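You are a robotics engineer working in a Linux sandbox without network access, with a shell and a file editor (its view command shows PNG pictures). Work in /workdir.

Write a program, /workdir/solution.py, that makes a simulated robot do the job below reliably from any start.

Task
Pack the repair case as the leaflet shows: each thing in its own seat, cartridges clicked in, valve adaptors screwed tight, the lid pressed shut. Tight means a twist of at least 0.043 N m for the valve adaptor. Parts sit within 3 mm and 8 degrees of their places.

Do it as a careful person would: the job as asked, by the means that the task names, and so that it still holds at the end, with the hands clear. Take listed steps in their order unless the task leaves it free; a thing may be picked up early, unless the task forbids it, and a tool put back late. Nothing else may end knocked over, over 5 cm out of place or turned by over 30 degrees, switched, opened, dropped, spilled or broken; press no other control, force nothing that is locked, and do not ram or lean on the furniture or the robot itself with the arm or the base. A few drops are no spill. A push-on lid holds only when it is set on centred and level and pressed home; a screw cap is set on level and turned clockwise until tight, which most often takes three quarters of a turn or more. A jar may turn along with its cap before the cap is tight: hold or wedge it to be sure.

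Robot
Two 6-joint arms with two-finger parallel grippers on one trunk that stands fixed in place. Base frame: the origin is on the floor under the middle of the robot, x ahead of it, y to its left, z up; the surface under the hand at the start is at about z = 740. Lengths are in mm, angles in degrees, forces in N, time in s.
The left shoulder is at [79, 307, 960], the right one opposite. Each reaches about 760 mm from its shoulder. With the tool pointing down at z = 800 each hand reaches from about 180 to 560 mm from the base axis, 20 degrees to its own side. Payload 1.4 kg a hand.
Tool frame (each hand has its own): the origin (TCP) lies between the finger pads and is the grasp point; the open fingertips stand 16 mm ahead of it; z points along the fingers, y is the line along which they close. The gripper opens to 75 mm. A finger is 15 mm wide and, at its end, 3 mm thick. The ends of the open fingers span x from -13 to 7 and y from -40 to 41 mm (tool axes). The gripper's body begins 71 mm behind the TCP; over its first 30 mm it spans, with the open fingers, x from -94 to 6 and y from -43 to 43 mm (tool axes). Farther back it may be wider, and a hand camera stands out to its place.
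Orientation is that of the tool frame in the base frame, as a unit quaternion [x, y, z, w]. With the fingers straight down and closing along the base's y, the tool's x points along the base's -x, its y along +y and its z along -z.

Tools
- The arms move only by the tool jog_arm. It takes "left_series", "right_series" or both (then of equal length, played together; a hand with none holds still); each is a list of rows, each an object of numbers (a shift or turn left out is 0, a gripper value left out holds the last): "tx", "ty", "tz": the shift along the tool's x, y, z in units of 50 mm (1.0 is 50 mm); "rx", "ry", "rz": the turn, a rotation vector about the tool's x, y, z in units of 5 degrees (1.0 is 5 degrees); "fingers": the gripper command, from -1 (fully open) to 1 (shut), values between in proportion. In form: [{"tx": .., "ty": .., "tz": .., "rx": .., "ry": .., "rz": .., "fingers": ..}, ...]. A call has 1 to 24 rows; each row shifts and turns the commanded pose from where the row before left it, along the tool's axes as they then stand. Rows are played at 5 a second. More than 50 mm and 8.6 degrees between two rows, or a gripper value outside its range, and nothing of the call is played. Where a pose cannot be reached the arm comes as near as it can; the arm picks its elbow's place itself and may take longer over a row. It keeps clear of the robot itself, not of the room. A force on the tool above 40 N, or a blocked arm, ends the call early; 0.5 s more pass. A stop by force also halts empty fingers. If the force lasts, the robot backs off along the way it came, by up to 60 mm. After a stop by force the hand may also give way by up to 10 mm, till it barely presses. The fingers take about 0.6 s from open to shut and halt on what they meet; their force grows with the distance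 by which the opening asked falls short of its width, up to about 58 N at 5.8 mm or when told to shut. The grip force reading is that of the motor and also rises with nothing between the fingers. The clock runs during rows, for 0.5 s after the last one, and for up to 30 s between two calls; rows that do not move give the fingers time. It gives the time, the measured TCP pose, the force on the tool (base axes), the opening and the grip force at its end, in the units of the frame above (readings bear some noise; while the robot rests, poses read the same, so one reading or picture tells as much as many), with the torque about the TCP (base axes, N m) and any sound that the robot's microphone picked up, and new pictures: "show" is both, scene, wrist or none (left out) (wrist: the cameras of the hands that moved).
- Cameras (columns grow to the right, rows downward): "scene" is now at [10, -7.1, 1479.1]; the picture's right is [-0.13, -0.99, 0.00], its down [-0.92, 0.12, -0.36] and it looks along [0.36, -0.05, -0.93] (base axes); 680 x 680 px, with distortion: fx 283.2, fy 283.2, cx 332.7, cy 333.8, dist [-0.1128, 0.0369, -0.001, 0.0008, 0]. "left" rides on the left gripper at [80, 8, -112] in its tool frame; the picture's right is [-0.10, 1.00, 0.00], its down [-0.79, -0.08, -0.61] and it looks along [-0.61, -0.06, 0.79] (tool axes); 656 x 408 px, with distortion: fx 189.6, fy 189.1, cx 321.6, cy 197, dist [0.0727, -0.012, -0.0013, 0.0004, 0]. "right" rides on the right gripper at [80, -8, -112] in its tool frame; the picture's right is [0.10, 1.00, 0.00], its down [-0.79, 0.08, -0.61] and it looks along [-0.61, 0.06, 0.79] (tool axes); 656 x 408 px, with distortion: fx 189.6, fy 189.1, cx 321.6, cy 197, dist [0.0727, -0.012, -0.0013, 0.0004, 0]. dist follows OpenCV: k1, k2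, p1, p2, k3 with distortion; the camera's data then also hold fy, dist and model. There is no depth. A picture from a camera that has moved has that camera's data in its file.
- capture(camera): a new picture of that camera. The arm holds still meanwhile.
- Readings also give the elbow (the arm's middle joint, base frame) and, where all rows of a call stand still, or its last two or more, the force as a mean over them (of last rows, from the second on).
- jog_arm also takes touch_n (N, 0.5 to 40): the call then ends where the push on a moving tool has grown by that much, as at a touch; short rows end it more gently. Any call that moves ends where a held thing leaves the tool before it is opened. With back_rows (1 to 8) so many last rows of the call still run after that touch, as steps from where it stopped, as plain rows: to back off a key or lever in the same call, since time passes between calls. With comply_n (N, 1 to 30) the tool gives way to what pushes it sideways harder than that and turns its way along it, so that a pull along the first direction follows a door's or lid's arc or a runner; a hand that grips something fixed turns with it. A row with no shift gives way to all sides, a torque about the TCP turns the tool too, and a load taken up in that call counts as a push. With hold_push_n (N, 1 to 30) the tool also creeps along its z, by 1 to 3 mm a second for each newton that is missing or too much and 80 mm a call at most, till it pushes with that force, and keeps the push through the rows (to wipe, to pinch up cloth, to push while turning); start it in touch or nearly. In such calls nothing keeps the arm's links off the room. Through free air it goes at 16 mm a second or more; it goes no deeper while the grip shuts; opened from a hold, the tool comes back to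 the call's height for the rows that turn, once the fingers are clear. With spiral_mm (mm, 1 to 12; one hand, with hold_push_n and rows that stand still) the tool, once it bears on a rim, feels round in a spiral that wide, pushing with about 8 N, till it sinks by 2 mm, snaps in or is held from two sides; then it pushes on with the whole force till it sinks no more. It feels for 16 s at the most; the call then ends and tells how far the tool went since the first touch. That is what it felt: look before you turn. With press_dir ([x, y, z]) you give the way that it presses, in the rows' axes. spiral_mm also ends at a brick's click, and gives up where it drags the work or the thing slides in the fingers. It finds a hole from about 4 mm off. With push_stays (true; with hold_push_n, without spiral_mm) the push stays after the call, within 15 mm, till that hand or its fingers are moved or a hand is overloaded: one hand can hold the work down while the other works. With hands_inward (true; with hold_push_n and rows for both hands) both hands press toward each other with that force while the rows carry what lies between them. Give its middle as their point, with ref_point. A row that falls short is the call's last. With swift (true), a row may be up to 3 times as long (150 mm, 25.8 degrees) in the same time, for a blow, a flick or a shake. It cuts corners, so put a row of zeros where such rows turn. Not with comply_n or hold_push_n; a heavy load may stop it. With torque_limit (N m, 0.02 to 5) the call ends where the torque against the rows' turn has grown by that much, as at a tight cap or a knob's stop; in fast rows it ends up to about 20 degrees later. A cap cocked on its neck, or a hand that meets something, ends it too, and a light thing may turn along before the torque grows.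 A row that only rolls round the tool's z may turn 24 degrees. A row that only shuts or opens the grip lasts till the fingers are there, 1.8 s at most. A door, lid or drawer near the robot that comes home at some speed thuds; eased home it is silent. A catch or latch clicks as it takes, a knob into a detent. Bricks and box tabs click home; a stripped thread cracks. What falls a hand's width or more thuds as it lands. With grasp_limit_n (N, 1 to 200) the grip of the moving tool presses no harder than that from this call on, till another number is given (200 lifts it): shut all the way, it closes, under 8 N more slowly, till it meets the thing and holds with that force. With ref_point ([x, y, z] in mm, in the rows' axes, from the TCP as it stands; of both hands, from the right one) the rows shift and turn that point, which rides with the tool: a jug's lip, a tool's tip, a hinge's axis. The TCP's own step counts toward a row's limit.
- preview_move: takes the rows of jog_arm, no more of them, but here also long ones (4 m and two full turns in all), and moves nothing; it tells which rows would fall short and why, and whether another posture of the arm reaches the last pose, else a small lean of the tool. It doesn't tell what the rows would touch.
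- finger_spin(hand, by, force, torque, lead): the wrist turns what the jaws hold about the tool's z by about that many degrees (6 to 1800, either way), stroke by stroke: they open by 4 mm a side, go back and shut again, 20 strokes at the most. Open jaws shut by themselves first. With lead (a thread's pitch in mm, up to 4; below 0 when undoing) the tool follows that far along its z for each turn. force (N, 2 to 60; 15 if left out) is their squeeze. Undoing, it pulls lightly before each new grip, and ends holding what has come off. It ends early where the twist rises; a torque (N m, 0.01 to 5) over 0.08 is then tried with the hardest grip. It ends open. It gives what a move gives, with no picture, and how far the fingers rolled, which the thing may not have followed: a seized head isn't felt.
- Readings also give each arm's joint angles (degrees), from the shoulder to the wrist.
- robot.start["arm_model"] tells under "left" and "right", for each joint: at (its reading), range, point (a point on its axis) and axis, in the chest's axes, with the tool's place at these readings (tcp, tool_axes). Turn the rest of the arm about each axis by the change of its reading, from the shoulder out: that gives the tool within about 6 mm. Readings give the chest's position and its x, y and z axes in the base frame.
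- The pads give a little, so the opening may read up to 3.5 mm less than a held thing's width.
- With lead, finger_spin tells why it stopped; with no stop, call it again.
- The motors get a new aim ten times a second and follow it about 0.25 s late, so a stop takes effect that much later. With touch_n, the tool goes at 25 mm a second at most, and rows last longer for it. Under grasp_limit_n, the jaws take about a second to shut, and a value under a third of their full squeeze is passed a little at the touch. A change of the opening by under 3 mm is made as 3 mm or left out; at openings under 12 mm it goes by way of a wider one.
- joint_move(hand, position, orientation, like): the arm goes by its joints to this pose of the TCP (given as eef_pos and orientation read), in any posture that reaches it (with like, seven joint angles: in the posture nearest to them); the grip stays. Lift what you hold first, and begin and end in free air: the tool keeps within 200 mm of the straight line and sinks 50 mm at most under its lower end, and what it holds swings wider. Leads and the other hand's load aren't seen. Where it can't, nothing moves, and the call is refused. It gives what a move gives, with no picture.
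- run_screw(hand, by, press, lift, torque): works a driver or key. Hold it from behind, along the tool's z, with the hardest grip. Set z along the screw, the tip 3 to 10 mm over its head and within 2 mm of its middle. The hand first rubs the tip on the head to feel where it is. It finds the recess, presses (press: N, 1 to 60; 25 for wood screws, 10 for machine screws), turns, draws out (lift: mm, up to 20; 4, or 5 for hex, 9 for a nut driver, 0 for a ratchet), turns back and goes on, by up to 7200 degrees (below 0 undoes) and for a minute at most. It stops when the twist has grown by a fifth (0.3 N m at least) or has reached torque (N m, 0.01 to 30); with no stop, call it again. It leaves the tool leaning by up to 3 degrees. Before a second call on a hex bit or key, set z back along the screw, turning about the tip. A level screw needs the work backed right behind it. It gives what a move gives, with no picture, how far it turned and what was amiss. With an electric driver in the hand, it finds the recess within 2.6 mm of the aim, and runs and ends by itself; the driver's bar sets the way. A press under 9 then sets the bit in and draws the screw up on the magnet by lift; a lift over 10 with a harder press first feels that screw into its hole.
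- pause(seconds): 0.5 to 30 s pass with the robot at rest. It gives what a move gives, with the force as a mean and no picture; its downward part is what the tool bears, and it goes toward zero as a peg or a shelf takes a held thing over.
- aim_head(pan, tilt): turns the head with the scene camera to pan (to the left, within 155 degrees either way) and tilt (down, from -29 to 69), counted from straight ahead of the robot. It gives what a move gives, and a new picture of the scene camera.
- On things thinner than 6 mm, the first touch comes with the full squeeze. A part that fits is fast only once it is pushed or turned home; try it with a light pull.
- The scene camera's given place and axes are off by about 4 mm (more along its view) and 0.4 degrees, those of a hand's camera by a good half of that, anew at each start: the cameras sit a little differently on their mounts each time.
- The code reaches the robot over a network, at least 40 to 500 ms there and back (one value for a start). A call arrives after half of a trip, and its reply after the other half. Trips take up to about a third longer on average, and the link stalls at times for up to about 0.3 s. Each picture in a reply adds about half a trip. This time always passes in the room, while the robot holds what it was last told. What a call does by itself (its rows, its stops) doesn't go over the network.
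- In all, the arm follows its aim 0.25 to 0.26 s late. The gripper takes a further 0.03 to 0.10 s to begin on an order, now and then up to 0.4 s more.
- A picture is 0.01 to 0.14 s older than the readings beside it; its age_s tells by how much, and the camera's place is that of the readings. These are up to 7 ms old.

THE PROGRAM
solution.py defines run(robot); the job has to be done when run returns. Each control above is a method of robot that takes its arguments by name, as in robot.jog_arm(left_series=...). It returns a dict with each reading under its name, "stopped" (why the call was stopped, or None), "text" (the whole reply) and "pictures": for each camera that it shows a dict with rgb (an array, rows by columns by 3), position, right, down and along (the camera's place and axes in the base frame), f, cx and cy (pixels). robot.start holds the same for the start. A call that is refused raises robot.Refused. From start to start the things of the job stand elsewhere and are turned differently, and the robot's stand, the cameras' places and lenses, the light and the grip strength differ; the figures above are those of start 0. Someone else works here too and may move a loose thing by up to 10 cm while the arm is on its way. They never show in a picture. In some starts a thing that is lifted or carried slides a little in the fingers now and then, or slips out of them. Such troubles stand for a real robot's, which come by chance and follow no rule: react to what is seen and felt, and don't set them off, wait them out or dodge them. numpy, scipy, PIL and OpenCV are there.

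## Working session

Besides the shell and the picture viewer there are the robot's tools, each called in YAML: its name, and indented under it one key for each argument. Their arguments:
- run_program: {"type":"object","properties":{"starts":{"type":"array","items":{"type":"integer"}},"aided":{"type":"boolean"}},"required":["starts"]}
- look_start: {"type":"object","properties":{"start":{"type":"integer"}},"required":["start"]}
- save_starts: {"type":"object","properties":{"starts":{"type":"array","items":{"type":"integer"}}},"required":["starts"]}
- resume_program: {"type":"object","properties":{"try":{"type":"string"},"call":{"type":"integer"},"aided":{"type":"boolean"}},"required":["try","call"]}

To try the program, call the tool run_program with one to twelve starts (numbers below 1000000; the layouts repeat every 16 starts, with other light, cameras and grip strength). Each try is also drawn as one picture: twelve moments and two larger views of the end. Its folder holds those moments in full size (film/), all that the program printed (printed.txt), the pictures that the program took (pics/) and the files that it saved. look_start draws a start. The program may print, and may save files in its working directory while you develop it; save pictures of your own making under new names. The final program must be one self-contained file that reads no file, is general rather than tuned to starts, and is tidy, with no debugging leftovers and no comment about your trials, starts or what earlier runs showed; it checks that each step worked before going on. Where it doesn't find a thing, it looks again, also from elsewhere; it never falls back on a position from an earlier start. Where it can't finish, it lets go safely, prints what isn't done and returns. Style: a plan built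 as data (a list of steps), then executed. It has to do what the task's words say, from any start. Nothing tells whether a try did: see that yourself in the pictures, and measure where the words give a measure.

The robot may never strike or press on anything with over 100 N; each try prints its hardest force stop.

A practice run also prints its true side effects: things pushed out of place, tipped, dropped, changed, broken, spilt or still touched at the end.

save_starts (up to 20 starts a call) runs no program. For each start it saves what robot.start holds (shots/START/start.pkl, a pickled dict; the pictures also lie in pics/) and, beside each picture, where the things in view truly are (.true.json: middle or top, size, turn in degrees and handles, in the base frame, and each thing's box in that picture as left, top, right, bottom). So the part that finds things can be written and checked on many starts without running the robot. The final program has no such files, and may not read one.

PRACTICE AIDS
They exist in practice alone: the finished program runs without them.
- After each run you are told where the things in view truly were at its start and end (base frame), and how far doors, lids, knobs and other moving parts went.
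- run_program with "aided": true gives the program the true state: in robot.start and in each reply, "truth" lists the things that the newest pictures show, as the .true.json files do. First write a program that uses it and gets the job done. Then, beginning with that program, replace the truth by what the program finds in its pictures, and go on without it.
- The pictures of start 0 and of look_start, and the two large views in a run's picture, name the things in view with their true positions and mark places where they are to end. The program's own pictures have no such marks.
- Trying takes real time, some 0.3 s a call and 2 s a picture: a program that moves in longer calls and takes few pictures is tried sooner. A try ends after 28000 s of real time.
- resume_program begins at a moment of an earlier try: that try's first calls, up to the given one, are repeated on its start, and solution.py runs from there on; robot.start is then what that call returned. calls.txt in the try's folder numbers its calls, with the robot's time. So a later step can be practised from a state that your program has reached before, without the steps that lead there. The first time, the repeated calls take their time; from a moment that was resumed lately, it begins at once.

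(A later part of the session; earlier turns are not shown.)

```bash
cd /workdir; sed -n 1,330p src/m_hands.py
```

```text
# ---------------------------------------------------------------- taking and placing

FINE = (1.6, 1.0, 0.7)
LOOKOUTS = [(x, y) for x, ys in ((200, (120, 400, -400, -120)), (420, (-150, -450, 450, 150))) for y in ys]
SEARCH = [(0, 0), (0, 0), (0.9, 0), (-0.9, 0), (0, 0.9), (0, -0.9), (1.8, 0), (-1.8, 0)]
ENTRY_MARGIN = 2.0
CASE_FRICTION = 2.4
THREAD_PITCH, TIGHT_TWIST, FEWEST_TURNS, MOST_TURNS = 0.8, 0.06, 2.5, 11


def meeting_point(sightings, height, height_spread, size):
    """The point that agrees best with some lines of sight, each from an eye to a measured point, and with a height."""
    normal = np.diag([0, 0, height_spread ** -2])
    pull = normal @ [0, 0, height]
    for (eye, point), spread in zip(sightings[::-1], (0.4, 1.0)):
        along = np.outer(point - eye, point - eye) / norm(point - eye) ** 2
        weight = (np.eye(3) - along) / spread ** 2 + along / (220 / size) ** 2
        normal, pull = normal + weight, pull + weight @ point
    return np.linalg.solve(normal, pull)


@dataclass
class Load:
    """A thing in the fingers: the tool's pose in its frame, where it lay, and where and how the hand's camera last measured it."""
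    thing: Thing
    grasp: np.ndarray
    opening: float
    origin: np.ndarray
    measured_at: np.ndarray = None
    measured_grasp: np.ndarray = None
    imprint: Imprint = None
    score: float = 0.0

    @property
    def foot(self):
        return inverse(self.grasp)[:3, 3]

    def pose(self, tool):
        return tool @ inverse(self.grasp)

    def spot(self, corner):
        """A corner of its underside, in the tool's frame."""
        return carry(inverse(self.grasp), corner * self.thing.kind.size / 2)


class Hands:
    """Moves of the two arms over the bench."""

    def __init__(self, robot):
        self.robot, self.bench = robot, Bench()
        self.arms = [Arm(robot, side) for side in SIGNS]

    def travel(self, arm, goal, pace=28.0):
        """Go up, across and down to a tool pose, with the other arm out of the way."""
        for other in self.arms:
            if other is not arm and not other.parked and not np.allclose(goal, parking(arm.side)):
                self.park(other)
        if not arm.in_step:
            arm.glide(shift(z=np.clip(BENCH_Z + 110 - arm.tool[2, 3], 0, 45)) @ arm.tool)
            arm.regain_step()
        arm.parked = False
        arm.recall_frame(goal[:3, 3])
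        spots, load = [BODY_SPOTS, finger_spots(arm.opening)[::4]], arm.load
        if load:
            spots.append(carry(inverse(load.grasp), spots_on(load.thing.kind.bulk, 8)))
        joints = route(arm, goal, np.vstack(spots), self.bench.terrain(load and load.thing))
        if joints is None:
            raise Trouble("there is no free way for the arm")
        self.check(arm, arm.follow(paced(arm.side, joints, pace)))

    def check(self, arm, played=True):
        if arm.load and arm.opening < 0.6 * arm.load.opening:
            raise Trouble(f"the {arm.load.thing.kind.name} has left the fingers")
        if not played:
            raise Trouble("the arm was stopped")

    def park(self, arm):
        if not arm.parked:
            self.travel(arm, parking(arm.side), 40)
            arm.parked = True

    def head_picture(self):
        """The bench from the head, with both arms out of the way."""
        for arm in self.arms:
            self.park(arm)
        picture = Picture(self.robot.aim_head(pan=0, tilt=60)["pictures"]["scene"])
        return picture.without([part.moved(arm.tool) for arm in self.arms for part in (PALM, fingers_mesh(arm.opening))], 7)

    def seek(self, kinds):
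        """Look for things with the hands' cameras, first along the near edge where the head does not see."""
        bench, finds = self.bench, []
        for place in LOOKOUTS:
            arm, wanted = self.arms[int(place[1] < 0)], [kind for kind in bench.missing() if kind in kinds]
            for tool in viewpoints(arm, np.array([*place, BENCH_Z]), bench.terrain(), 1) if wanted else []:
                arm.open_to(0)
                self.travel(arm, tool, 40)
                finds += bench.search(arm.look(), bench.loose()).things(wanted, place, 220)
                mark("seek", side=arm.side, camera=arm.tool @ arm.mount, tool=arm.tool, finds=[(find.thing.kind.name, round(find.likeness, 2), find.thing.centre.round().tolist()) for find in finds])
                bench.adopt([find for find in finds if find.likeness > 0.88])
        bench.adopt(finds)

    def calibrate(self):
        """Look at the empty case from many postures, to learn how the arms and their cameras truly stand."""
        def view_of_case(arm):
            picture = arm.look()
            start = slide(picture, paint_case, picture.view_of(bench.case), 3, 45)
            return match(picture, paint_case, start, [30, 30, 30, 5, 5, 5], (4, 3, 2, *FINE))

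        bench, sightings, mounts, first = self.bench, [], {arm: arm.mount for arm in self.arms}, self.bench.case
        for arm in self.arms:
            for number, tool in enumerate(viewpoints(arm, bench.case[:3, 3], bench.terrain(), 6)):
                self.travel(arm, tool, 40)
                if number == 0:
                    mounts[arm] = arm.mount = find_mount(arm)
                    posture, sways = arm.joints, []
                    for way in (1, -1, 1):
                        arm.follow(posture - np.outer([1, 2, 2, 2, 1, 0], way * (USUAL_PLAY > 0)))
                        view = view_of_case(arm).view
                        sways.append((arm.readings + arm.offsets, way, view))
                    arm.play = fit_play(arm, sways)
                    arm.slack = -arm.play / 2
                    mark("play", play=arm.play * 10, sways=sways)
                found = view_of_case(arm)
                if found.score > 0.5:
                    sightings.append((arm, arm.joints - arm.offsets, found.view))
                    bench.case = fit_arms(self.arms, sightings, mounts, first)

    def sight_case(self, arm):
        """Measure the case in a hand's picture; it also shows how high and level the hand truly is."""
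        bench, picture = self.bench, arm.look()
        if arm.load:
            arm.load.thing.pose = arm.load.pose(arm.tool)
        clear = picture.without(bench.meshes(), 3)
        focus = shift(*np.clip(carry(inverse(bench.case), arm.tool[:3, 3])[:2], np.negative(CASE_HALF), CASE_HALF))
        view = picture.view_of(bench.case)
        found = match(clear, paint_case, view, [8, 8, 6, 1.5, 1.5, 3], (3.0, *FINE))
        for reach in (30, 80):
            if found.score < 0.6:
                wide = match(clear, paint_case, slide(clear, paint_case, view, 4, reach), [30, 30, 10, 3, 3, 10], (6, 4, 3, 2, *FINE))
                found = wide if wide.score > found.score + 0.03 else found
        mark("case", score=found.score, change=to_six(inverse(focus) @ inverse(view) @ found.view @ focus))
        if found.score < 0.45:
            raise Trouble("the case is not where it was")
        seen = picture.camera @ found.view
        level = shift(*(seen @ focus)[:2, 3], BENCH_Z) @ turn_z(yaw_of(seen)) @ inverse(focus)
        arm.correct(level @ inverse(seen))
        picture.camera = arm.tool @ arm.mount
        bench.move_case(level)
        return picture

    def backdrop(self, picture):
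        """What the picture would show of the empty case."""
        image = picture.rgb.copy()
        drawing = paint_case(picture, picture.view_of(self.bench.case), 2)
        if drawing is not None:
            inside = drawing.cover > 0.5
            image[drawing.window][inside] = cv2.GaussianBlur(drawing.colour, (0, 0), 0.4)[inside]
            image[drawing.window][~inside] = BENCH_COLOUR
        return image

    def sight_load(self, arm):
        """Measure, over the bare bench, where the held thing sits in the fingers. At first its height in them is known by touch."""
        load, whole = arm.load, arm.look()
        kind, picture = load.thing.kind, whole.without(self.bench.meshes(load.thing), 0)
        guess, across = load.pose(arm.tool), turn_z(yaw_of(arm.tool, 1) - 90)[:3, :3]
        spread = [2, 0.7, 1.5 if load.imprint else 0.12, 0.05, 0.05, 0.01 if kind.spins == ROUND else 0.5]
        found, score = measured(picture, kind.mesh, guess, spread, FINE, across)
        mark("load", side=arm.side, kind=kind.name, guess=guess, found=found, score=score, camera=picture.camera, tool=arm.tool)
        if load.imprint and (score < load.score - 0.1 or norm((found - guess)[:3, 3]) > 4):
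            raise Trouble(f"the {kind.name} has slipped in the fingers")
        load.thing.pose = found if score > 0.3 else guess
        load.grasp = load.measured_grasp = inverse(load.thing.pose) @ arm.tool
        load.measured_at, load.imprint, load.score = arm.tool, Imprint(whole, load.thing.mesh), score

    def sight_thing(self, arm, thing, widely):
        """The line of sight to a thing on the bench, whose pose is brought up to date. Widely, it may lie any way nearby."""
        def fit(guess):
            spread = [15, 15, 8, 0.05, 0.05, 0.01 if guess.round else 12]
            return measured(picture, kind.mesh, guess.pose, spread, (2.5, *FINE), reach=40 if widely and guess is thing else 8)

        def merit(each):
            place, score = each
            neck = filled(picture, NECK.moved(place)) if kind is CARTRIDGE else 0
            return score + 0.3 * neck - norm((carry(place, kind.centre) - thing.centre)[:2]) / 400

        kind, picture, guesses = thing.kind, arm.look().without(self.bench.meshes(thing), 0), [thing]
        if widely:
            guesses += [find.thing for find in self.bench.search(picture).things([kind], thing.centre, 90)]
            guesses += [guess.turned(180) for guess in guesses if not guess.round and len(kind.spins) != 2]
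        fits = list(map(fit, guesses))
        found, score = max(fits, key=merit)
        mark("thing", side=arm.side, kind=kind.name, guess=thing.pose, found=found, score=score, camera=picture.camera, tool=arm.tool, scores=[round(f[1], 2) for f in fits])
        if score < 0.45:
            raise Trouble(f"the {kind.name} is not where it was")
        sighting = picture.camera[:3, 3], carry(found, kind.centre)
        height = BENCH_Z + carry(kind.rests()[int(lean_of(found) > 45)], kind.centre)[2]
        centre = meeting_point([sighting], height, 2.5, kind.span)
        thing.pose = shift(*(centre - sighting[1])[:2], height - sighting[1][2]) @ found
        return sighting

    def take(self, arm, thing, tool, finely):
        """Look at a thing, feel for the bench beside it, and close the fingers on it: finely at the height that its seat
        asks for, else down at the bench. Tells whether it was where it was thought."""
        kind, grasp, before = thing.kind, inverse(thing.pose) @ tool, thing.pose
        terrain, width, low = self.bench.terrain(thing), float(kind.width_for(grasp)), grounded(tool, kind.width, kind.ledge)
        opening = next((width + more for more in (30, 22, 16) if terrain.room(carry(low, finger_spots(width + more + 8)), True) > -1),
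                       width + 12)
        arm.open_to(opening)
        self.travel(arm, shift(z=HOVER) @ low)
        sightings = [self.sight_thing(arm, thing, True)]
        spin = min(turn_z(np.array(kind.spins)), key=lambda spin: norm(to_six(inverse(before) @ thing.pose @ spin)[3:]))
        thing.pose = thing.pose @ spin
        change = to_six(inverse(before) @ thing.pose)
        if norm(change[:3]) > 25 or norm(change[3:]) > 12:
            return False
        self.check(arm, arm.glide(arm.raised(grounded(thing.pose @ grasp, opening, kind.ledge), 11), 5))
        if not arm.touch_down(PINCH, arm.tip_height - kind.ledge):
            raise Trouble("the fingers did not find the bench")
        rise = np.array([0, 0, kind.ledge - arm.tip_height])
        arm.correct(pose(rise))
        sightings = [(eye + rise, point + rise) for eye, point in sightings]
        thing.pose = pose(meeting_point(sightings, thing.centre[2], 0.4, kind.span) - thing.centre) @ thing.pose
        mark("touch", rise=rise[2], side=arm.side, elbow=arm.joints[2], lean=lean_of(arm.tool @ DOWN), finely=finely)
        sightings.append(self.sight_thing(arm, thing, False))
        centre = meeting_point(sightings, thing.centre[2], 0.4, kind.span)
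        arm.correct(shift(z=thing.centre[2] - centre[2]))
        thing.pose = shift(*(centre - thing.centre)[:2]) @ thing.pose
        tool = thing.pose @ grasp if finely else grounded(thing.pose @ grasp, opening, kind.ledge)
        if finely:
            arm.trim(PINCH, carry(tool, PINCH), yaw_of(tool, 1), aside=0.7, high=1.3)
            if kind.ribbed:
                width = 8.0
                arm.open_to(12.5)
                arm.touch_down(PINCH, 2.5)
        elif norm((carry(arm.tool, PINCH) - carry(tool, PINCH))[:2]) > 2.5:
            arm.sink(PINCH, -10)
            arm.trim(PINCH, carry(tool, PINCH), yaw_of(tool, 1), aside=1.5)
            arm.touch_down(PINCH, arm.tip_height - kind.ledge)
        arm.shut(kind.grip)
        self.hold(arm, thing, width)
        if finely:
            self.sight_load(arm)
        return True

    def hold(self, arm, thing, width):
        """Note that the fingers have drawn a thing to their middle and squared it, and lift it."""
        kind, heading, pinch = thing.kind, yaw_of(arm.tool, 1), carry(arm.tool, PINCH)
        mark("shut", opening=arm.opening, off=(inverse(thing.pose) @ arm.tool @ pose(PINCH))[:2, 3], tips=arm.tip_height)
        if not 0.4 * width < arm.opening < width + 3:
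            arm.open_to(kind.width + 20)
            raise Trouble(f"the fingers missed the {kind.name}")
        if kind.spins != ROUND or lean_of(thing.pose) > 45:
            heading -= wrapped(heading - yaw_of(thing.pose, 1), 90)
        squaring = cv2.Rodrigues(np.cross(turn_z(heading)[:3, 0], arm.tool[:3, 1]))[0]
        squared = pose(pinch, squaring) @ pose(-pinch) @ thing.pose
        aside = carry(inverse(arm.tool) @ squared, kind.centre)[1]
        arm.load, thing.seat = Load(thing, inverse(squared) @ arm.tool @ shift(y=aside), arm.opening, thing.pose), None
        above = shift(z=32) @ arm.tool
        self.check(arm, arm.sink(PINCH, -9) and arm.glide(above))

    def let_go(self, arm, more=8.0):
        thing = arm.load.thing
        thing.pose = arm.load.pose(arm.tool) if thing.seat is None else self.bench.case @ thing.seat
        arm.open_to(arm.opening + more)
        arm.load = None
        arm.glide(shift(z=HOVER) @ arm.tool, 2.5)
        return thing

    def set_down(self, arm, tool, rest):
        """Stand the held thing on the bench, from a tool pose that leaves it resting as given."""
        load, thing = arm.load, arm.load.thing
        held = np.vstack([carry(inverse(load.grasp), thing.kind.outline), finger_spots(arm.opening)])
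        tool = shift(z=-lowest(tool, held)) @ tool
        self.travel(arm, arm.raised(tool, 18))
        arm.touch_down(load.foot, lowest(arm.tool, held))
        self.check(arm)
        arm.correct(shift(z=-lowest(arm.tool, held)))
        self.let_go(arm, 18)
        lying = lean_of(rest) > 45
        turn = 0.0 if thing.kind.spins == ROUND and not lying else wrapped(yaw_of(thing.pose, 2 * lying) - yaw_of(rest, 2 * lying))
        centre = carry(rest, thing.kind.centre)
        thing.pose = shift(*thing.centre[:2]) @ turn_z(turn) @ shift(*-centre[:2]) @ rest

    def gaps(self, arm):
        """How high the corners of the held thing's underside are over the rim of its seat."""
        kind = arm.load.thing.kind
        return carry(arm.load.pose(arm.tool), kind.underside)[:, 2] - BENCH_Z - kind.seats[0][2, 3] - kind.rim

    def still_held(self, arm, picture, leeway):
        """Whether the held thing sits in the fingers as it was measured. The lid sags in them, so its handle is measured anew."""
        load = arm.load
        mark("held", side=arm.side, kind=load.thing.kind.name, found=load.pose(arm.tool), camera=picture.camera, case=self.bench.case,
             likeness=load.imprint.likeness(picture))
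        if load.thing.kind is not LID:
            return load.imprint.fits(picture, leeway)
        guess = arm.tool @ inverse(load.measured_grasp)
        found, score = measured(picture, LID.mesh, guess, [2, 0.05, 3.5, 0.02, 1.2, 0.02], (2.5, *FINE), guess[:3, :3])
        mark("lid", score=score * 100, change=to_six(inverse(guess) @ found)[[0, 2, 4]])
        load.grasp = inverse(found) @ arm.tool
        return score > 0.6

    def line_up(self, arm, entry):
        """Bring the held thing to where the shoulder alone takes it to a pose in the case. Tells whether it has stayed in the fingers as it was."""
        load, kind, leans = arm.load, arm.load.thing.kind, any(arm.load.thing.kind.lean)
        for _ in range(8):
            if not self.still_held(arm, self.sight_case(arm), int(leans)):
                return False
            target = self.bench.case @ entry
            heading = None if kind.spins == ROUND else yaw_of(target @ load.grasp, 1)
            change = arm.change_to(load.foot, target[:3, 3], heading)
            landing = inverse(target) @ load.pose(arm.tool_at(arm.joints + change))
            uneven = np.abs(landing[2, :2]) @ kind.size[:2] > max(2.5, kind.size[0] / 45) or lean_of(landing) > 3
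            rough = uneven or not 1.5 < self.gaps(arm).min() < 20 or np.abs(change[3:5]).max() > 2.5
            mark("over", gap=self.gaps(arm).min(), change=change * [1, 1, 1, 4.2, 2.9, 1], lean=lean_of(landing), rough=rough)
            if rough:
                self.check(arm, arm.glide(arm.raised(target @ load.grasp, 10), 2.5))
            elif arm.trim(load.foot, target[:3, 3], heading, 0.7 if leans else 0.4) < (2.5 if leans else 1.2):
                return True
        raise Trouble(f"the {kind.name} cannot be brought over its seat")

    def way_in(self, arm, seat):
        """The seat, turned as suits the arm best, and the corner of it that a long thing enters first."""
        load, kind, terrain = arm.load, arm.load.thing.kind, self.bench.terrain(arm.load.thing)
        place, spins = self.bench.case @ seat, turn_z(np.array(kind.spins))
        cost = seat_costs(arm, kind, place, load.grasp, terrain, leeway=2.5)
        if kind is ADAPTOR:
            cost -= np.minimum(stroke_steps(arm, place @ spins @ load.grasp, terrain), 10) / 2
        if np.isinf(cost).all():
            raise Trouble(f"the {kind.name} cannot get to its seat as it is held")
        seat = seat @ spins[cost.argmin()]
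```

```bash
cd /workdir; sed -n 330,508p src/m_hands.py
```

```text
        seat = seat @ spins[cost.argmin()]
        corners = np.array([[1, 1, 0], [1, -1, 0], [-1, 1, 0], [-1, -1, 0]]) * any(kind.lean)
        tools = self.bench.case @ seat @ np.array([leaning(kind, corner, *kind.lean) for corner in corners]) @ load.grasp
        turn, joints = (self.bench.case @ seat)[:3, :3], arm.solve(tools)
        rises = [arm.wrist_turns(angles, load.spot(corner), turn @ corner)[1] for angles, corner in zip(joints, corners)]
        trembling = (np.maximum(60 - joints[:, 2], 0) / 12) ** 2
        return seat, corners[np.argmin(np.minimum(strain(arm, tools, terrain), 50) + trembling + 6 * np.abs(np.add(rises, 0.1)))]

    def lean_in(self, arm, seat, corner):
        """Dip the held thing's low corner into its seat, shove it against the two walls there, and lay the thing down from there."""
        load, kind = arm.load, arm.load.thing.kind
        spot, turn = load.spot(corner), (self.bench.case @ seat)[:3, :3]
        rise = arm.wrist_turns(arm.joints, spot, (ENTRY_MARGIN + 0.5) * turn @ corner)[1]
        dip = np.clip(kind.rim / 2 + rise, 0.4 * kind.rim, 0.75 * kind.rim)
        self.check(arm, arm.sink(spot, self.gaps(arm).min() + dip))
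        arm.trim(spot, carry(arm.tool, spot) - [0, 0, self.gaps(arm).min() + dip], aside=4, high=kind.rim / 5, tries=3)
        before, depth = carry(arm.tool, spot), -self.gaps(arm).min()
        self.check(arm, arm.shove(spot, (ENTRY_MARGIN + 4) * turn @ corner))
        mark("shoved", depth=depth, went=(carry(arm.tool, spot) - before) @ turn * (corner + [0, 0, 1]),
             past=(carry(inverse(self.bench.case @ seat), carry(arm.tool, spot)) * corner - kind.size / 2)[:2], corner=corner[:2])
        place = shift(*carry(arm.tool, spot)[:2], BENCH_Z + seat[2, 3]) @ turn_z(yaw_of(load.pose(arm.tool))) @ pose(-corner * kind.size / 2)
        leans = [(along, 1) for along in np.linspace(1, 0, 5)] + [(0, across) for across in np.linspace(0.9, 0, 10)]
        tools = place @ np.array([leaning(kind, corner, *each) for each in np.multiply(leans, kind.lean)]) @ load.grasp
        self.check(arm, arm.follow(arm.solve(tools), firmly=True, bearing=(load.foot, 0.8 * turn @ corner - [0, 0, 3])))

    def insert(self, arm, seat, presses=()):
        """Bring the held thing over its seat by the hand's camera and lower it in, then press harder and harder till it snaps."""
        bench, load, kind = self.bench, arm.load, arm.load.thing.kind
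        corner, refusals = None, 0
        for offset in SEARCH:
            arriving = corner is None
            if arriving:
                seat, corner = self.way_in(arm, seat)
            entry = shift(z=kind.rim) @ seat @ shift(*offset)
            if corner.any():
                entry = entry @ pose(-ENTRY_MARGIN * corner - [0, 0, 1]) @ turn_z(75 * sum(offset) / kind.size[0]) @ leaning(kind, corner, *kind.lean)
            if arriving:
                self.travel(arm, arm.raised(bench.case @ entry @ load.grasp, 30 if kind is LID else 15))
            if self.line_up(arm, entry):
                arm.snapped = False
                if corner.any():
                    self.lean_in(arm, seat, corner)
                else:
                    first = min(kind.rim, 4.5)
                    self.check(arm, arm.sink(load.foot, self.gaps(arm).min() + first, kind.rim - first + 1, firmly=True) or arm.snapped)
                picture = self.sight_case(arm)
                unmoved, gaps = self.still_held(arm, picture, 1), self.gaps(arm)
                mark("sunk", elbow=arm.joints[2], lean=lean_of(arm.tool @ DOWN), gaps=[gaps.min(), gaps.max()], off=to_six(inverse(bench.case @ seat) @ load.pose(arm.tool)))
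                entered = gaps.mean() < -2 if kind is LID else gaps.max() < -0.75 * kind.rim and (unmoved or kind.grip > 20)
                for force in presses if entered else ():
                    if not arm.snapped:
                        arm.press(PINCH, force)
                if arm.snapped if presses else entered:
                    load.thing.seat = seat
                    return
                refusals += entered
                if unmoved and not entered and abs(gaps.min()) < 3.5 and not corner.any():
                    ray = load.thing.centre - picture.camera[:3, 3]
                    load.grasp = inverse(pose(-gaps.min() * ray / ray[2]) @ load.pose(arm.tool)) @ arm.tool
                arm.sink(load.foot, min(self.gaps(arm).min(), 0) - (18 if corner.any() else 11))
                if refusals > 2:
                    break
                if unmoved and arm.in_step:
                    continue
            self.travel(arm, load.measured_at)
            self.sight_load(arm)
            corner = None
        raise Trouble(f"the {kind.name} does not go into its seat")

    def sight_packed(self, arm, thing):
        """How far a packed thing is from its seat, in a hand's picture, and how well it shows there."""
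        picture = self.sight_case(arm).without(self.bench.meshes(thing), 0)
        found, score = measured(picture, thing.kind.mesh, thing.pose, [3, 3, 3, 0.05, 0.05, 0.01], FINE, backdrop=self.backdrop(picture))
        mark("packed", side=arm.side, kind=thing.kind.name, camera=picture.camera, tool=arm.tool, case=self.bench.case, found=found, score=score, off=(inverse(thing.pose) @ found)[:3, 3])
        return norm((found - thing.pose)[:3, 3]), score

    def close_on_case(self, arm, grasp, opening, force):
        """Close the fingers on something that is fast to the case, at a tool pose in the case's frame."""
        arm.open_to(opening)
        self.travel(arm, shift(z=24) @ self.bench.case @ grasp, 34)
        for _ in range(3):
            self.sight_case(arm)
            goal = carry(self.bench.case @ grasp, PINCH)
            if norm((carry(arm.tool, PINCH) - goal)[:2]) < 4.5:
                break
            self.check(arm, arm.glide(shift(z=22) @ self.bench.case @ grasp))
        self.check(arm, arm.glide(self.bench.case @ grasp, 3))
        arm.trim(PINCH, goal, aside=2.2, high=1.8, tries=3)
        arm.shut(force)
        mark("closed", opening=arm.opening, off=carry(arm.tool, PINCH) - goal)

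    def draw_back(self, arm, height=HOVER):
        """Open the fingers a little and lift them clear."""
        arm.open_to(arm.opening + 9)
        arm.glide(shift(z=height) @ arm.tool, 3)

    def drag_case(self, arm, grasp, goal):
        """Pinch the case's wall and slide the case to a goal."""
        bench = self.bench
        self.close_on_case(arm, grasp, 15, 45)
        if not 0.3 < arm.opening < 6:
            raise Trouble("the fingers missed the case's wall")
        for legs in range(math.ceil(norm((goal - bench.case)[:3, 3]) / 80), 0, -1):
            end = between(bench.case, goal, 1 / legs)
            way = (end - bench.case)[:3, 3]
            self.check(arm, arm.glide(end @ grasp, 6, bearing=(inverse(grasp)[:3, 3], CASE_FRICTION * way / (norm(way) + 3))))
            heading = turn_z(yaw_of(arm.tool @ inverse(grasp)))
            bench.move_case(shift(*carry(arm.tool, PINCH)[:2], BENCH_Z) @ heading @ shift(*-carry(grasp, PINCH)[:2]))
            mark("dragged", short=to_six(inverse(bench.case) @ end)[[0, 1, 5]])
            self.sight_case(arm)
        self.draw_back(arm)

    def draw_in(self, pull, thing):
        """Set a fingertip on a thing and slide it along. Tells whether it was where it was thought."""
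        arm, before = pull.arm, thing.centre
        arm.open_to(FULL_OPENING)
        self.travel(arm, pose(-0.25 * (pull.tool[:3, 2] * [100, 100, 0] - [0, 0, 160])) @ pull.tool)
        sightings = [self.sight_thing(arm, thing, True)]
        if norm(thing.centre - before) > 35:
            return False
        for height in (16, 9):
            self.check(arm, arm.glide(arm.raised(pose(thing.centre - before) @ pull.tool, height)))
            sightings.append(self.sight_thing(arm, thing, False))
            centre = meeting_point(sightings, thing.centre[2], 6, thing.kind.span)
            rise = np.array([0, 0, thing.centre[2] - centre[2]])
            arm.correct(pose(rise))
            sightings = [(eye + rise, point + rise) for eye, point in sightings]
            thing.pose = pose(centre + rise - thing.centre) @ thing.pose
            mark("pin", rise=rise[2], joints=arm.joints)
        goal = carry(pose(thing.centre - before) @ pull.tool, pull.tip)
        arm.trim(pull.tip, goal, aside=1.5)
        arm.touch_down(pull.tip, carry(arm.tool, pull.tip)[2] - goal[2])
        mark("rest", off=carry(arm.tool, pull.tip) - goal, side=arm.side, kind=thing.kind.name, camera=arm.look().camera, found=thing.pose, score=1)
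        arm.glide(pose(pull.way) @ arm.tool, 4, bearing=(pull.tip, [0, 0, -5]))
        thing.pose = pose(pull.way) @ thing.pose
        mark("pulled", off=carry(arm.tool, pull.tip) - goal - pull.way, side=arm.side, kind=thing.kind.name, camera=arm.look().camera, found=thing.pose, score=1)
        arm.glide(shift(z=HOVER) @ arm.tool)
        return True

    def twist(self, arm, thing, angle):
        """Turn the held adaptor clockwise. Tells whether the twist has grown to that of a tight one."""
        spot, before = carry(inverse(arm.tool), thing.pose[:3, 3]) * [1, 0, 1], yaw_of(arm.tool)
        axis, angles = pose(carry(arm.tool, spot)), np.linspace(0, angle, 1 + math.ceil(angle / 6))[1:]
        tools = shift(z=-THREAD_PITCH * angles / 360) @ axis @ turn_z(-angles) @ inverse(axis) @ arm.tool
        played = arm.follow(arm.solve(tools), bearing=(spot, [0, 0, -1.5]), torque_limit=TIGHT_TWIST)
        thing.turns += ((before - yaw_of(arm.tool) + 30) % 360 - 30) / 360
        mark("twist", turns=thing.turns, stopped=str(arm.reply["stopped"])[:45], tips=arm.tip_height, moment=arm.reply[arm.side + "_moment"][2] * 100)
        return not played and "torque grew" in str(arm.reply["stopped"])

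    def screw_tight(self, thing):
        """Turn an adaptor on its stud, stroke by stroke, till its twist has grown at two strokes running."""
        spins, stops = turn_z(np.array(ROUND)), 0
        while stops < 2:
            terrain, holder = self.bench.terrain(thing), next((arm for arm in self.arms if arm.load), None)
            if holder:
                axis = pose(thing.centre)
                arm, holder.load = holder, None
                arm.relax()
                steps = stroke_steps(arm, axis @ spins @ inverse(axis) @ arm.tool, terrain)[0]
            else:
                tips = ADAPTOR.tips + 1 - THREAD_PITCH * min(thing.turns, 4)
                grasps = thing.seat @ shift(z=tips + 15) @ spins @ DOWN @ shift(-PINCH[0])
                runs = np.array([stroke_steps(arm, self.bench.case @ grasps, terrain) for arm in self.arms])
                which, start = np.unravel_index(runs.argmax(), runs.shape)
                arm, steps = self.arms[which], runs.max()
                if steps < 2:
                    raise Trouble("no hand has room to turn the valve adaptor")
                self.close_on_case(arm, grasps[start], ADAPTOR.width + 9, 25)
            if not 0.7 * ADAPTOR.width < arm.opening < ADAPTOR.width + 2:
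                raise Trouble("the fingers missed the valve adaptor on its stud")
            stops = (stops + 1) * (steps > 0 and self.twist(arm, thing, steps * ROUND[1]))
            self.draw_back(arm, 14)
            if thing.turns > MOST_TURNS:
                raise Trouble("the valve adaptor does not get tight")
        if thing.turns < FEWEST_TURNS:
            raise Trouble("the valve adaptor jams on its stud")
        return arm
```

```bash
cd /workdir; cat src/h_arm.py src/i_room.py
```

```text
# ---------------------------------------------------------------- the arms

FINGER = loft([(z, back, front, 0.3, thick) for z, back, front, thick in (
    (15, -5.3, 2, 1.1), (12.5, -7.2, 6.8, 2), (3.9, -15.2, 5.5, 4.8), (-9, -24, 5, 7.2),
    (-26, -35, 6, 12.8), (-46, -50, 6, 21.6), (-59, -59, 7, 24))], (50, 50, 50), 8)
PALM = joined([box((-94, 12), (-64, 64), (-104, -57), BLACK, 12), box((-80, -6), (-36, 36), (-190, -104), BLACK, 12)])
FULL_OPENING = 75.0
PINCH = np.array([-1.0, 0.0, 7.5])
SHOULDER, ROLL = 1, 5
SHOULDER_ALONE = np.eye(6)[SHOULDER]
TRAIL = {1: np.array([0.5, 1.4, 0.7, 0.85, 0.85, 0.83]), -1: np.array([0.5, 2.1, 1.08, 0.98, 0.8, 0.83])}
TRAIL_GROWTH = {1: 0.9, -1: 2.4}
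ROW_GRAIN = np.array([0.1, 0.1, 0.1, 0.01, 0.01, 0.01])
FIRM_PUSH = 7.0
KICK_GAIN = np.array([1.5, 1.5, 1.5, 2.7, 2.8, 2.6])
USUAL_PLAY = np.array([0.25, 0.0, 0.0, 0.2, 0.2, 0.1])
STIFFNESS = np.array([80.0, 80.0, 80.0, 10.0, 10.0, 10.0])


def fingers_mesh(opening):
    one = FINGER.moved(shift(y=opening / 2))
    return joined([one, one.moved(np.diag([1.0, -1, 1, 1]))])


class Arm:
    """One arm. `joints` are its true angles as far as they are known; `motors` are the readings it was told to reach."""

    def __init__(self, robot, side):
        self.robot, self.side = robot, side
        self.offsets, self.slack, self.play = np.zeros(6), np.zeros(6), USUAL_PLAY
        self.chest, self.frame, self.local_frames = np.eye(4), np.eye(4), []
        self.load, self.parked, self.snapped = None, False, False
        self.readings = read_joints(side, robot.start)
        self.lose_step()
        self.mount = inverse(tool_pose(side, self.readings)) @ Picture(robot.start["pictures"][side]).camera
        self.note(robot.start)

    @property
    def joints(self):
        return self.readings + self.slack + self.offsets

    @property
    def tool(self):
        return self.tool_at(self.joints)

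    @property
    def tip_height(self):
        return lowest(self.tool, finger_spots(self.opening))

    def tool_at(self, joints):
        return self.frame @ tool_pose(self.side, joints)

    def solve(self, tools):
        return joints_for(self.side, inverse(self.frame) @ tools)

    def correct(self, change):
        """Take in that the hand, hereabouts, truly is elsewhere by a change of pose."""
        self.frame = change @ self.frame
        self.local_frames.insert(0, (self.tool[:2, 3], self.frame))

    def recall_frame(self, place):
        """Use the correction that was last made near a place, if there is one."""
        self.frame = next((frame for spot, frame in self.local_frames if norm(spot - place[:2]) < 110), self.chest)

    def note(self, reply):
        readings = read_joints(self.side, reply)
        self.slack = np.clip(self.slack + self.readings - readings, -self.play / 2, self.play / 2)
        self.readings, self.opening, self.reply = readings, reply[self.side + "_width"], reply
        self.snapped |= any(sound in str(reply.get("heard")) for sound in ("snap", "click"))
        return reply

    def call(self, control, **arguments):
        try:
            return self.note(getattr(self.robot, control)(**arguments))
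        except self.robot.Refused as refusal:
            raise Trouble(f"the robot refused {control}: {refusal}") from refusal

    def lose_step(self):
        self.motors, self.aim, self.in_step = self.readings, tool_pose(self.side, self.readings), False

    def regain_step(self):
        """Give the motors a known aim again. The hand has to be in free air."""
        if not self.in_step:
            angles = np.clip(self.readings, JOINT_RANGE[0] + 1, JOINT_RANGE[1] - 1)
            aim = tool_pose(self.side, angles)
            self.call("joint_move", hand=self.side, position=aim[:3, 3].tolist(), like=np.insert(angles, 2, 0).tolist(),
                      orientation=Rotation.from_matrix(aim[:3, :3]).as_quat().tolist())
            self.motors, self.aim, self.in_step = angles, aim, True

    def jog(self, rows, **options):
        reply = self.call("jog_arm", **{self.side + "_series": rows}, **options)
        if reply["stopped"] or any(words in reply["text"] for words in ("out of reach", "would meet")):
            self.lose_step()
            return False
        return True

    def send(self, aims, moving=True, **options):
        """Take the aim of the moving joints through true angles, one set a row. Tells whether all were played.

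        The aim also bears the weight of what is held. The robot rounds each row, so the rows are rounded here.
        """
        aims = np.where(moving, np.clip(np.asarray(aims) - self.offsets, *JOINT_RANGE), self.motors)
        self.motors, rows = aims[-1], []
        if self.load:
            aims = aims + [self.bend(angles + self.offsets, self.load.foot, [0, 0, self.load.thing.kind.weight]) for angles in aims]
        for target in tool_pose(self.side, aims):
            whole = to_six(inverse(self.aim) @ target)
            for left in range(math.ceil(max(norm(whole[:3]) / 48, norm(whole[3:]) / 8.3, 0.1)), 0, -1):
                step = np.rint(to_six(inverse(self.aim) @ target) / left / ROW_GRAIN) * ROW_GRAIN
                rows.append(dict(zip(("tx", "ty", "tz", "rx", "ry", "rz"), (step / [50, 50, 50, 5, 5, 5]).tolist())))
                self.aim = self.aim @ from_six(step)
        return all(self.jog(rows[first:first + 24], **options) for first in range(0, len(rows), 24))

    def relax(self):
        """Stop pushing down on whatever is touched."""
        rest = self.joints - self.slack
        self.send([rest - 0.55 * self.friction(rest, -np.ones(6)) * SHOULDER_ALONE] * 2 + [rest])

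    def friction(self, joints, ways):
        """How far the aim has to run ahead of joints that move the given ways. The shoulder's friction grows with the reach."""
        reach = norm((tool_pose(self.side, joints) @ [-44, 0, -120, 1])[..., :2] - arm_base(self.side)[:2]) / 440 - 1
        return np.where(ways > 0, *(TRAIL[way] + np.multiply.outer(reach, TRAIL_GROWTH[way] * SHOULDER_ALONE) for way in (1, -1)))

    def bend(self, joints, point, force):
        """How far the aim has to lie beyond the joints for a point of the tool to push with a force, in the base frame's axes."""
        return leverage(self.side, joints, point)[:3].T @ force * np.degrees(1) ** 2 / 1000 / STIFFNESS

    def follow(self, path, firmly=False, bearing=None, **options):
        """Move the joints along a path with the aim ahead by their friction, then let the aim rest on its end.

        On the way it may bear on something, with a point and a force. Firmly, the shoulder ends with a push on what is in the way.
        """
        path = np.asarray(path)
        steps = np.diff(np.vstack([self.joints, path]), axis=0)
        ways = np.sign(steps) * (np.abs(steps) > 0.004)
        ends = path + ways * self.play / 2
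        aims = ends + ways * self.friction(path, ways) + (np.array([self.bend(joints, *bearing) for joints in path]) if bearing else 0)
        push = SHOULDER_ALONE * self.bend(path[-1], PINCH, [0, 0, -FIRM_PUSH])
        last = aims[-1] + np.outer([0.5, 1, 1, 1] if firmly else [0, 0], push)
        return self.send([*aims, *last, ends[-1]], ways.any(0) | bool(bearing) | (firmly * SHOULDER_ALONE > 0), **options)

    def glide(self, goal, pace=4.0, **options):
        """Move the tool straight to a pose, by about `pace` mm a row."""
        start = self.tool
        whole = to_six(inverse(start) @ goal)
        count = max(5, math.ceil(max(norm(whole[:3]), 4 * norm(whole[3:])) / pace))
        shares = np.linspace(0, 1, count + 1)[1:]
        return self.follow(self.solve(np.array([between(start, goal, share * (1.6 - 0.6 * share)) for share in shares])), **options)

    def nudge(self, change, extra):
        """Turn some joints by a little, each with a short kick that frees it from its friction. Tells which have stuck."""
        ways, before = np.sign(change), self.readings
        wanted = np.abs(change + self.slack + ways * self.play / 2)
        kick = self.friction(before, ways) + 0.2 + extra + np.minimum(KICK_GAIN * wanted, wanted + 1.6)
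        self.send(before + self.offsets + ways * [kick, wanted], ways != 0)
        return ways * (self.readings - before) < 0.3 * wanted * np.abs(ways)

    def change_to(self, point, goal, yaw=None):
        """The turns of the shoulder and the wrist that bring a point of the tool to a place, and the tool to a heading."""
        change, count = np.zeros(6), 3 if yaw is None else 4
        used, wanted = [SHOULDER, 3, 4, ROLL][:count], [0, 1, 2, 5][:count]
        for _ in range(3):
            tool = self.tool_at(self.joints + change)
            miss = np.append(goal - carry(tool, point), wrapped((yaw or 0) - yaw_of(tool, 1)))[:count]
            slope = leverage(self.side, self.joints + change, point)[np.ix_(wanted, used)]
            change[used] += np.linalg.solve(slope.T @ slope + 0.02 * np.eye(count), slope.T @ miss)
        return change

    def trim(self, point, goal, yaw=None, aside=0.4, high=np.inf, tries=6):
        """Set the wrist so that the shoulder alone would take a point of the tool to a place; the shoulder
        follows if the point is farther than `high` from it. Returns how far aside it was aimed at first."""
        levers, misses, extra = norm(leverage(self.side, self.joints, point)[:3].T), [], np.zeros(6)
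        margins = np.array([np.inf, high / levers[SHOULDER], np.inf, aside / levers[3], aside / levers[4], 0.25 * aside + 0.1])
        for _ in range(tries):
            change = self.change_to(point, goal, yaw)
            misses.append(norm((change * np.maximum(levers, 1))[3:]))
            change = np.clip(change, -3, 3) * (np.abs(change) > margins)
            if not (change.any() and self.in_step):
                break
            extra = np.where(self.nudge(change, extra), extra + 0.25, extra / 2)
        return misses[0]

    def sink(self, point, gap, depth=0.0, firmly=False):
        """Lower a point of the tool by `gap` with the shoulder alone, then straight on by `depth`."""
        slope = leverage(self.side, self.joints, point)
        first, second = SHOULDER_ALONE * -gap / slope[2, SHOULDER], np.zeros(6)
        second[[SHOULDER, 3, 4]] = np.linalg.solve(slope[:3, [SHOULDER, 3, 4]], [0, 0, -depth])
        second *= np.abs(second) > 0.15
        shares = np.linspace(0, 1, 5)[1:, None]
        return self.follow(self.joints + np.vstack([first * shares] + [first + second * shares] * bool(depth)), firmly)

    def wrist_turns(self, joints, point, way):
        """The turns of the wrist alone that move a point of the tool sideways, and how far it rises with them."""
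        slope = leverage(self.side, joints, point)[:, 3:]
        turns = np.linalg.solve(slope[[0, 1, 5]], [*way[:2], 0])
        return np.array([0, 0, 0, *turns]), slope[2] @ turns

    def shove(self, point, way):
        """Move a point of the tool sideways with the wrist alone, which gives way to what it meets."""
        return self.follow(self.joints + np.outer(np.linspace(0.2, 1, 5), self.wrist_turns(self.joints, point, way)[0]))

    def raised(self, tool, gap):
        """The pose from which the shoulder alone lowers the tool by `gap`, to the given pose."""
        joints = self.solve(tool)
        return self.tool_at(joints + SHOULDER_ALONE * gap / leverage(self.side, joints)[2, SHOULDER])

    def touch_down(self, point, gap):
        """Lower a point of the tool till the hand rests on something, about `gap` below. Tells whether it does."""
        for stroke in (max(gap, 1), 1, 1):
            before = carry(self.tool, point)[2]
            self.sink(point, stroke, firmly=True)
            if before - carry(self.tool, point)[2] < stroke + 4:
                self.relax()
                return True
        return False

    def press(self, point, force, rows=4):
        """Push down with a point of the tool and let off again."""
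        bend = self.bend(self.joints, point, [0, 0, -force])
        self.send(self.joints - self.slack + np.outer(np.minimum(np.arange(1, rows + 3) / rows, 1), bend))
        if self.in_step:
            start = self.joints - self.slack
            self.send([start + bend / 2, start, start])

    def open_to(self, opening):
        if abs(opening - self.opening) > 2:
            self.jog([{"fingers": float(np.clip(1 - 2 * opening / FULL_OPENING, -1, 1))}])

    def shut(self, force):
        self.jog([{"fingers": 1.0}] + [{"tx": 0.0}] * 3, grasp_limit_n=force)

    def look(self, with_fingers=False):
        """A picture from the hand's camera, with the hand itself blanked out."""
        self.jog([{"tx": 0.0}], show="wrist")
        picture = Picture(self.reply["pictures"][self.side])
        picture.camera = self.tool @ self.mount
        parts = [PALM] if with_fingers else [PALM, fingers_mesh(self.opening)]
        return picture.without([part.moved(self.tool) for part in parts], 1)
# ---------------------------------------------------------------- room to move

MAP_CORNER, MAP_SHAPE = np.array([-100, -1000]), (2000, 1200)
DECK = box((-100, 150), (-432, 432), (BENCH_Z, 895), BLACK, 40)
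CAMERA_BOX = box((-15, 15), (-22, 22), (-23, 1), BLACK, 10).moved(shift(80, 0, -112) @ turn_y(-37.6))


def spots_on(mesh, spacing):
    """Points that cover a mesh about evenly."""
    points = np.concatenate([mesh.corners(), mesh.quads.mean(1), ((mesh.quads + np.roll(mesh.quads, 1, 1)) / 2).reshape(-1, 3)])
    return points[np.unique(np.rint(points / spacing), axis=0, return_index=True)[1]]


BODY_SPOTS = spots_on(joined([box((-94, 8), (-48, 48), (-101, -69), BLACK, 12), box((-86, -2), (-60, 60), (-190, -101), BLACK, 12),
                              CAMERA_BOX]), 20)
FINGER_SPOTS = np.vstack([spots_on(FINGER.only(FINGER.quads[..., 2].min(1) > 0), 2.5), spots_on(FINGER, 10)]) + [0, 0, 1]


def finger_spots(opening):
    one = carry(shift(y=np.asarray(opening) / 2), FINGER_SPOTS)
    return np.concatenate([one, one * [1, -1, 1]], -2)


def lowest(frame, points):
    """How high the lowest of some points is over the bench."""
    return carry(frame, points)[..., 2].min(-1) - BENCH_Z


def on_map(image, points):
    """A map's values under points of the base frame."""
    columns, rows = np.moveaxis(np.clip(points[..., :2] - MAP_CORNER + 0.5, 0, np.array(MAP_SHAPE[::-1]) - 1).astype(int), -1, 0)
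    return image[rows, columns]


class Terrain:
    """How high things stand over the bench, widened by a small and by a large margin."""

    def __init__(self, fixtures, meshes):
        heights = fixtures.copy()
        for mesh in meshes:
            stamp(heights, mesh, MAP_CORNER, base=BENCH_Z)
        self.tight, self.loose = (cv2.dilate(heights, np.ones((size, size), np.uint8)) for size in (3, 25))

    def room(self, points, tight=False):
        """The least height of each set of points over what is under them."""
        return (points[..., 2] - BENCH_Z - on_map(self.tight if tight else self.loose, points)).min(-1)


def paced(side, corners, pace):
    """Joint angles through the given ones, spaced for about `pace` mm a row."""
    tools = tool_pose(side, corners)
    lengths = np.maximum(norm(np.diff(tools[:, :3, 3], axis=0)), 4 * np.abs(np.diff(corners, axis=0)).max(1)) + 1e-6
    marks = np.concatenate([[0], np.cumsum(lengths)])
    shares = np.linspace(0, 1, 4 + math.ceil(marks[-1] / pace))[1:]
    eased = shares - np.sin(2 * np.pi * shares) / (2 * np.pi) * min(0.7, 0.2 + 4 / len(shares))
    return np.column_stack([np.interp(eased * marks[-1], marks, angles) for angles in corners.T])


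def route(arm, goal, spots, terrain, margin=22.0):
    """Joint angles up, across and down to a tool pose, as low as is safe, or None."""
    start = arm.tool
    for level in np.arange(min(start[2, 3], goal[2, 3]), 1120, 12):
        rise, fall = (shift(z=np.linspace(0, max(level - end[2, 3], 0), 8)) @ end for end in (start, goal))
        across = arm.tool_at(np.linspace(arm.solve(rise[-1]), arm.solve(fall[-1]), 48))
        across[:, 2, 3] = np.linspace(rise[-1, 2, 3], fall[-1, 2, 3], 48)
        joints = np.clip(arm.solve(np.concatenate([rise, across, fall[::-1]])), JOINT_RANGE[0] + 2, JOINT_RANGE[1] - 2)
        if terrain.room(carry(arm.tool_at(joints[7:-7]), spots)).min() > margin:
            return joints
    return None


def parking(side):
    return shift(170, -520 * SIGNS[side], 1010) @ turn_z(-50 * SIGNS[side]) @ DOWN
```

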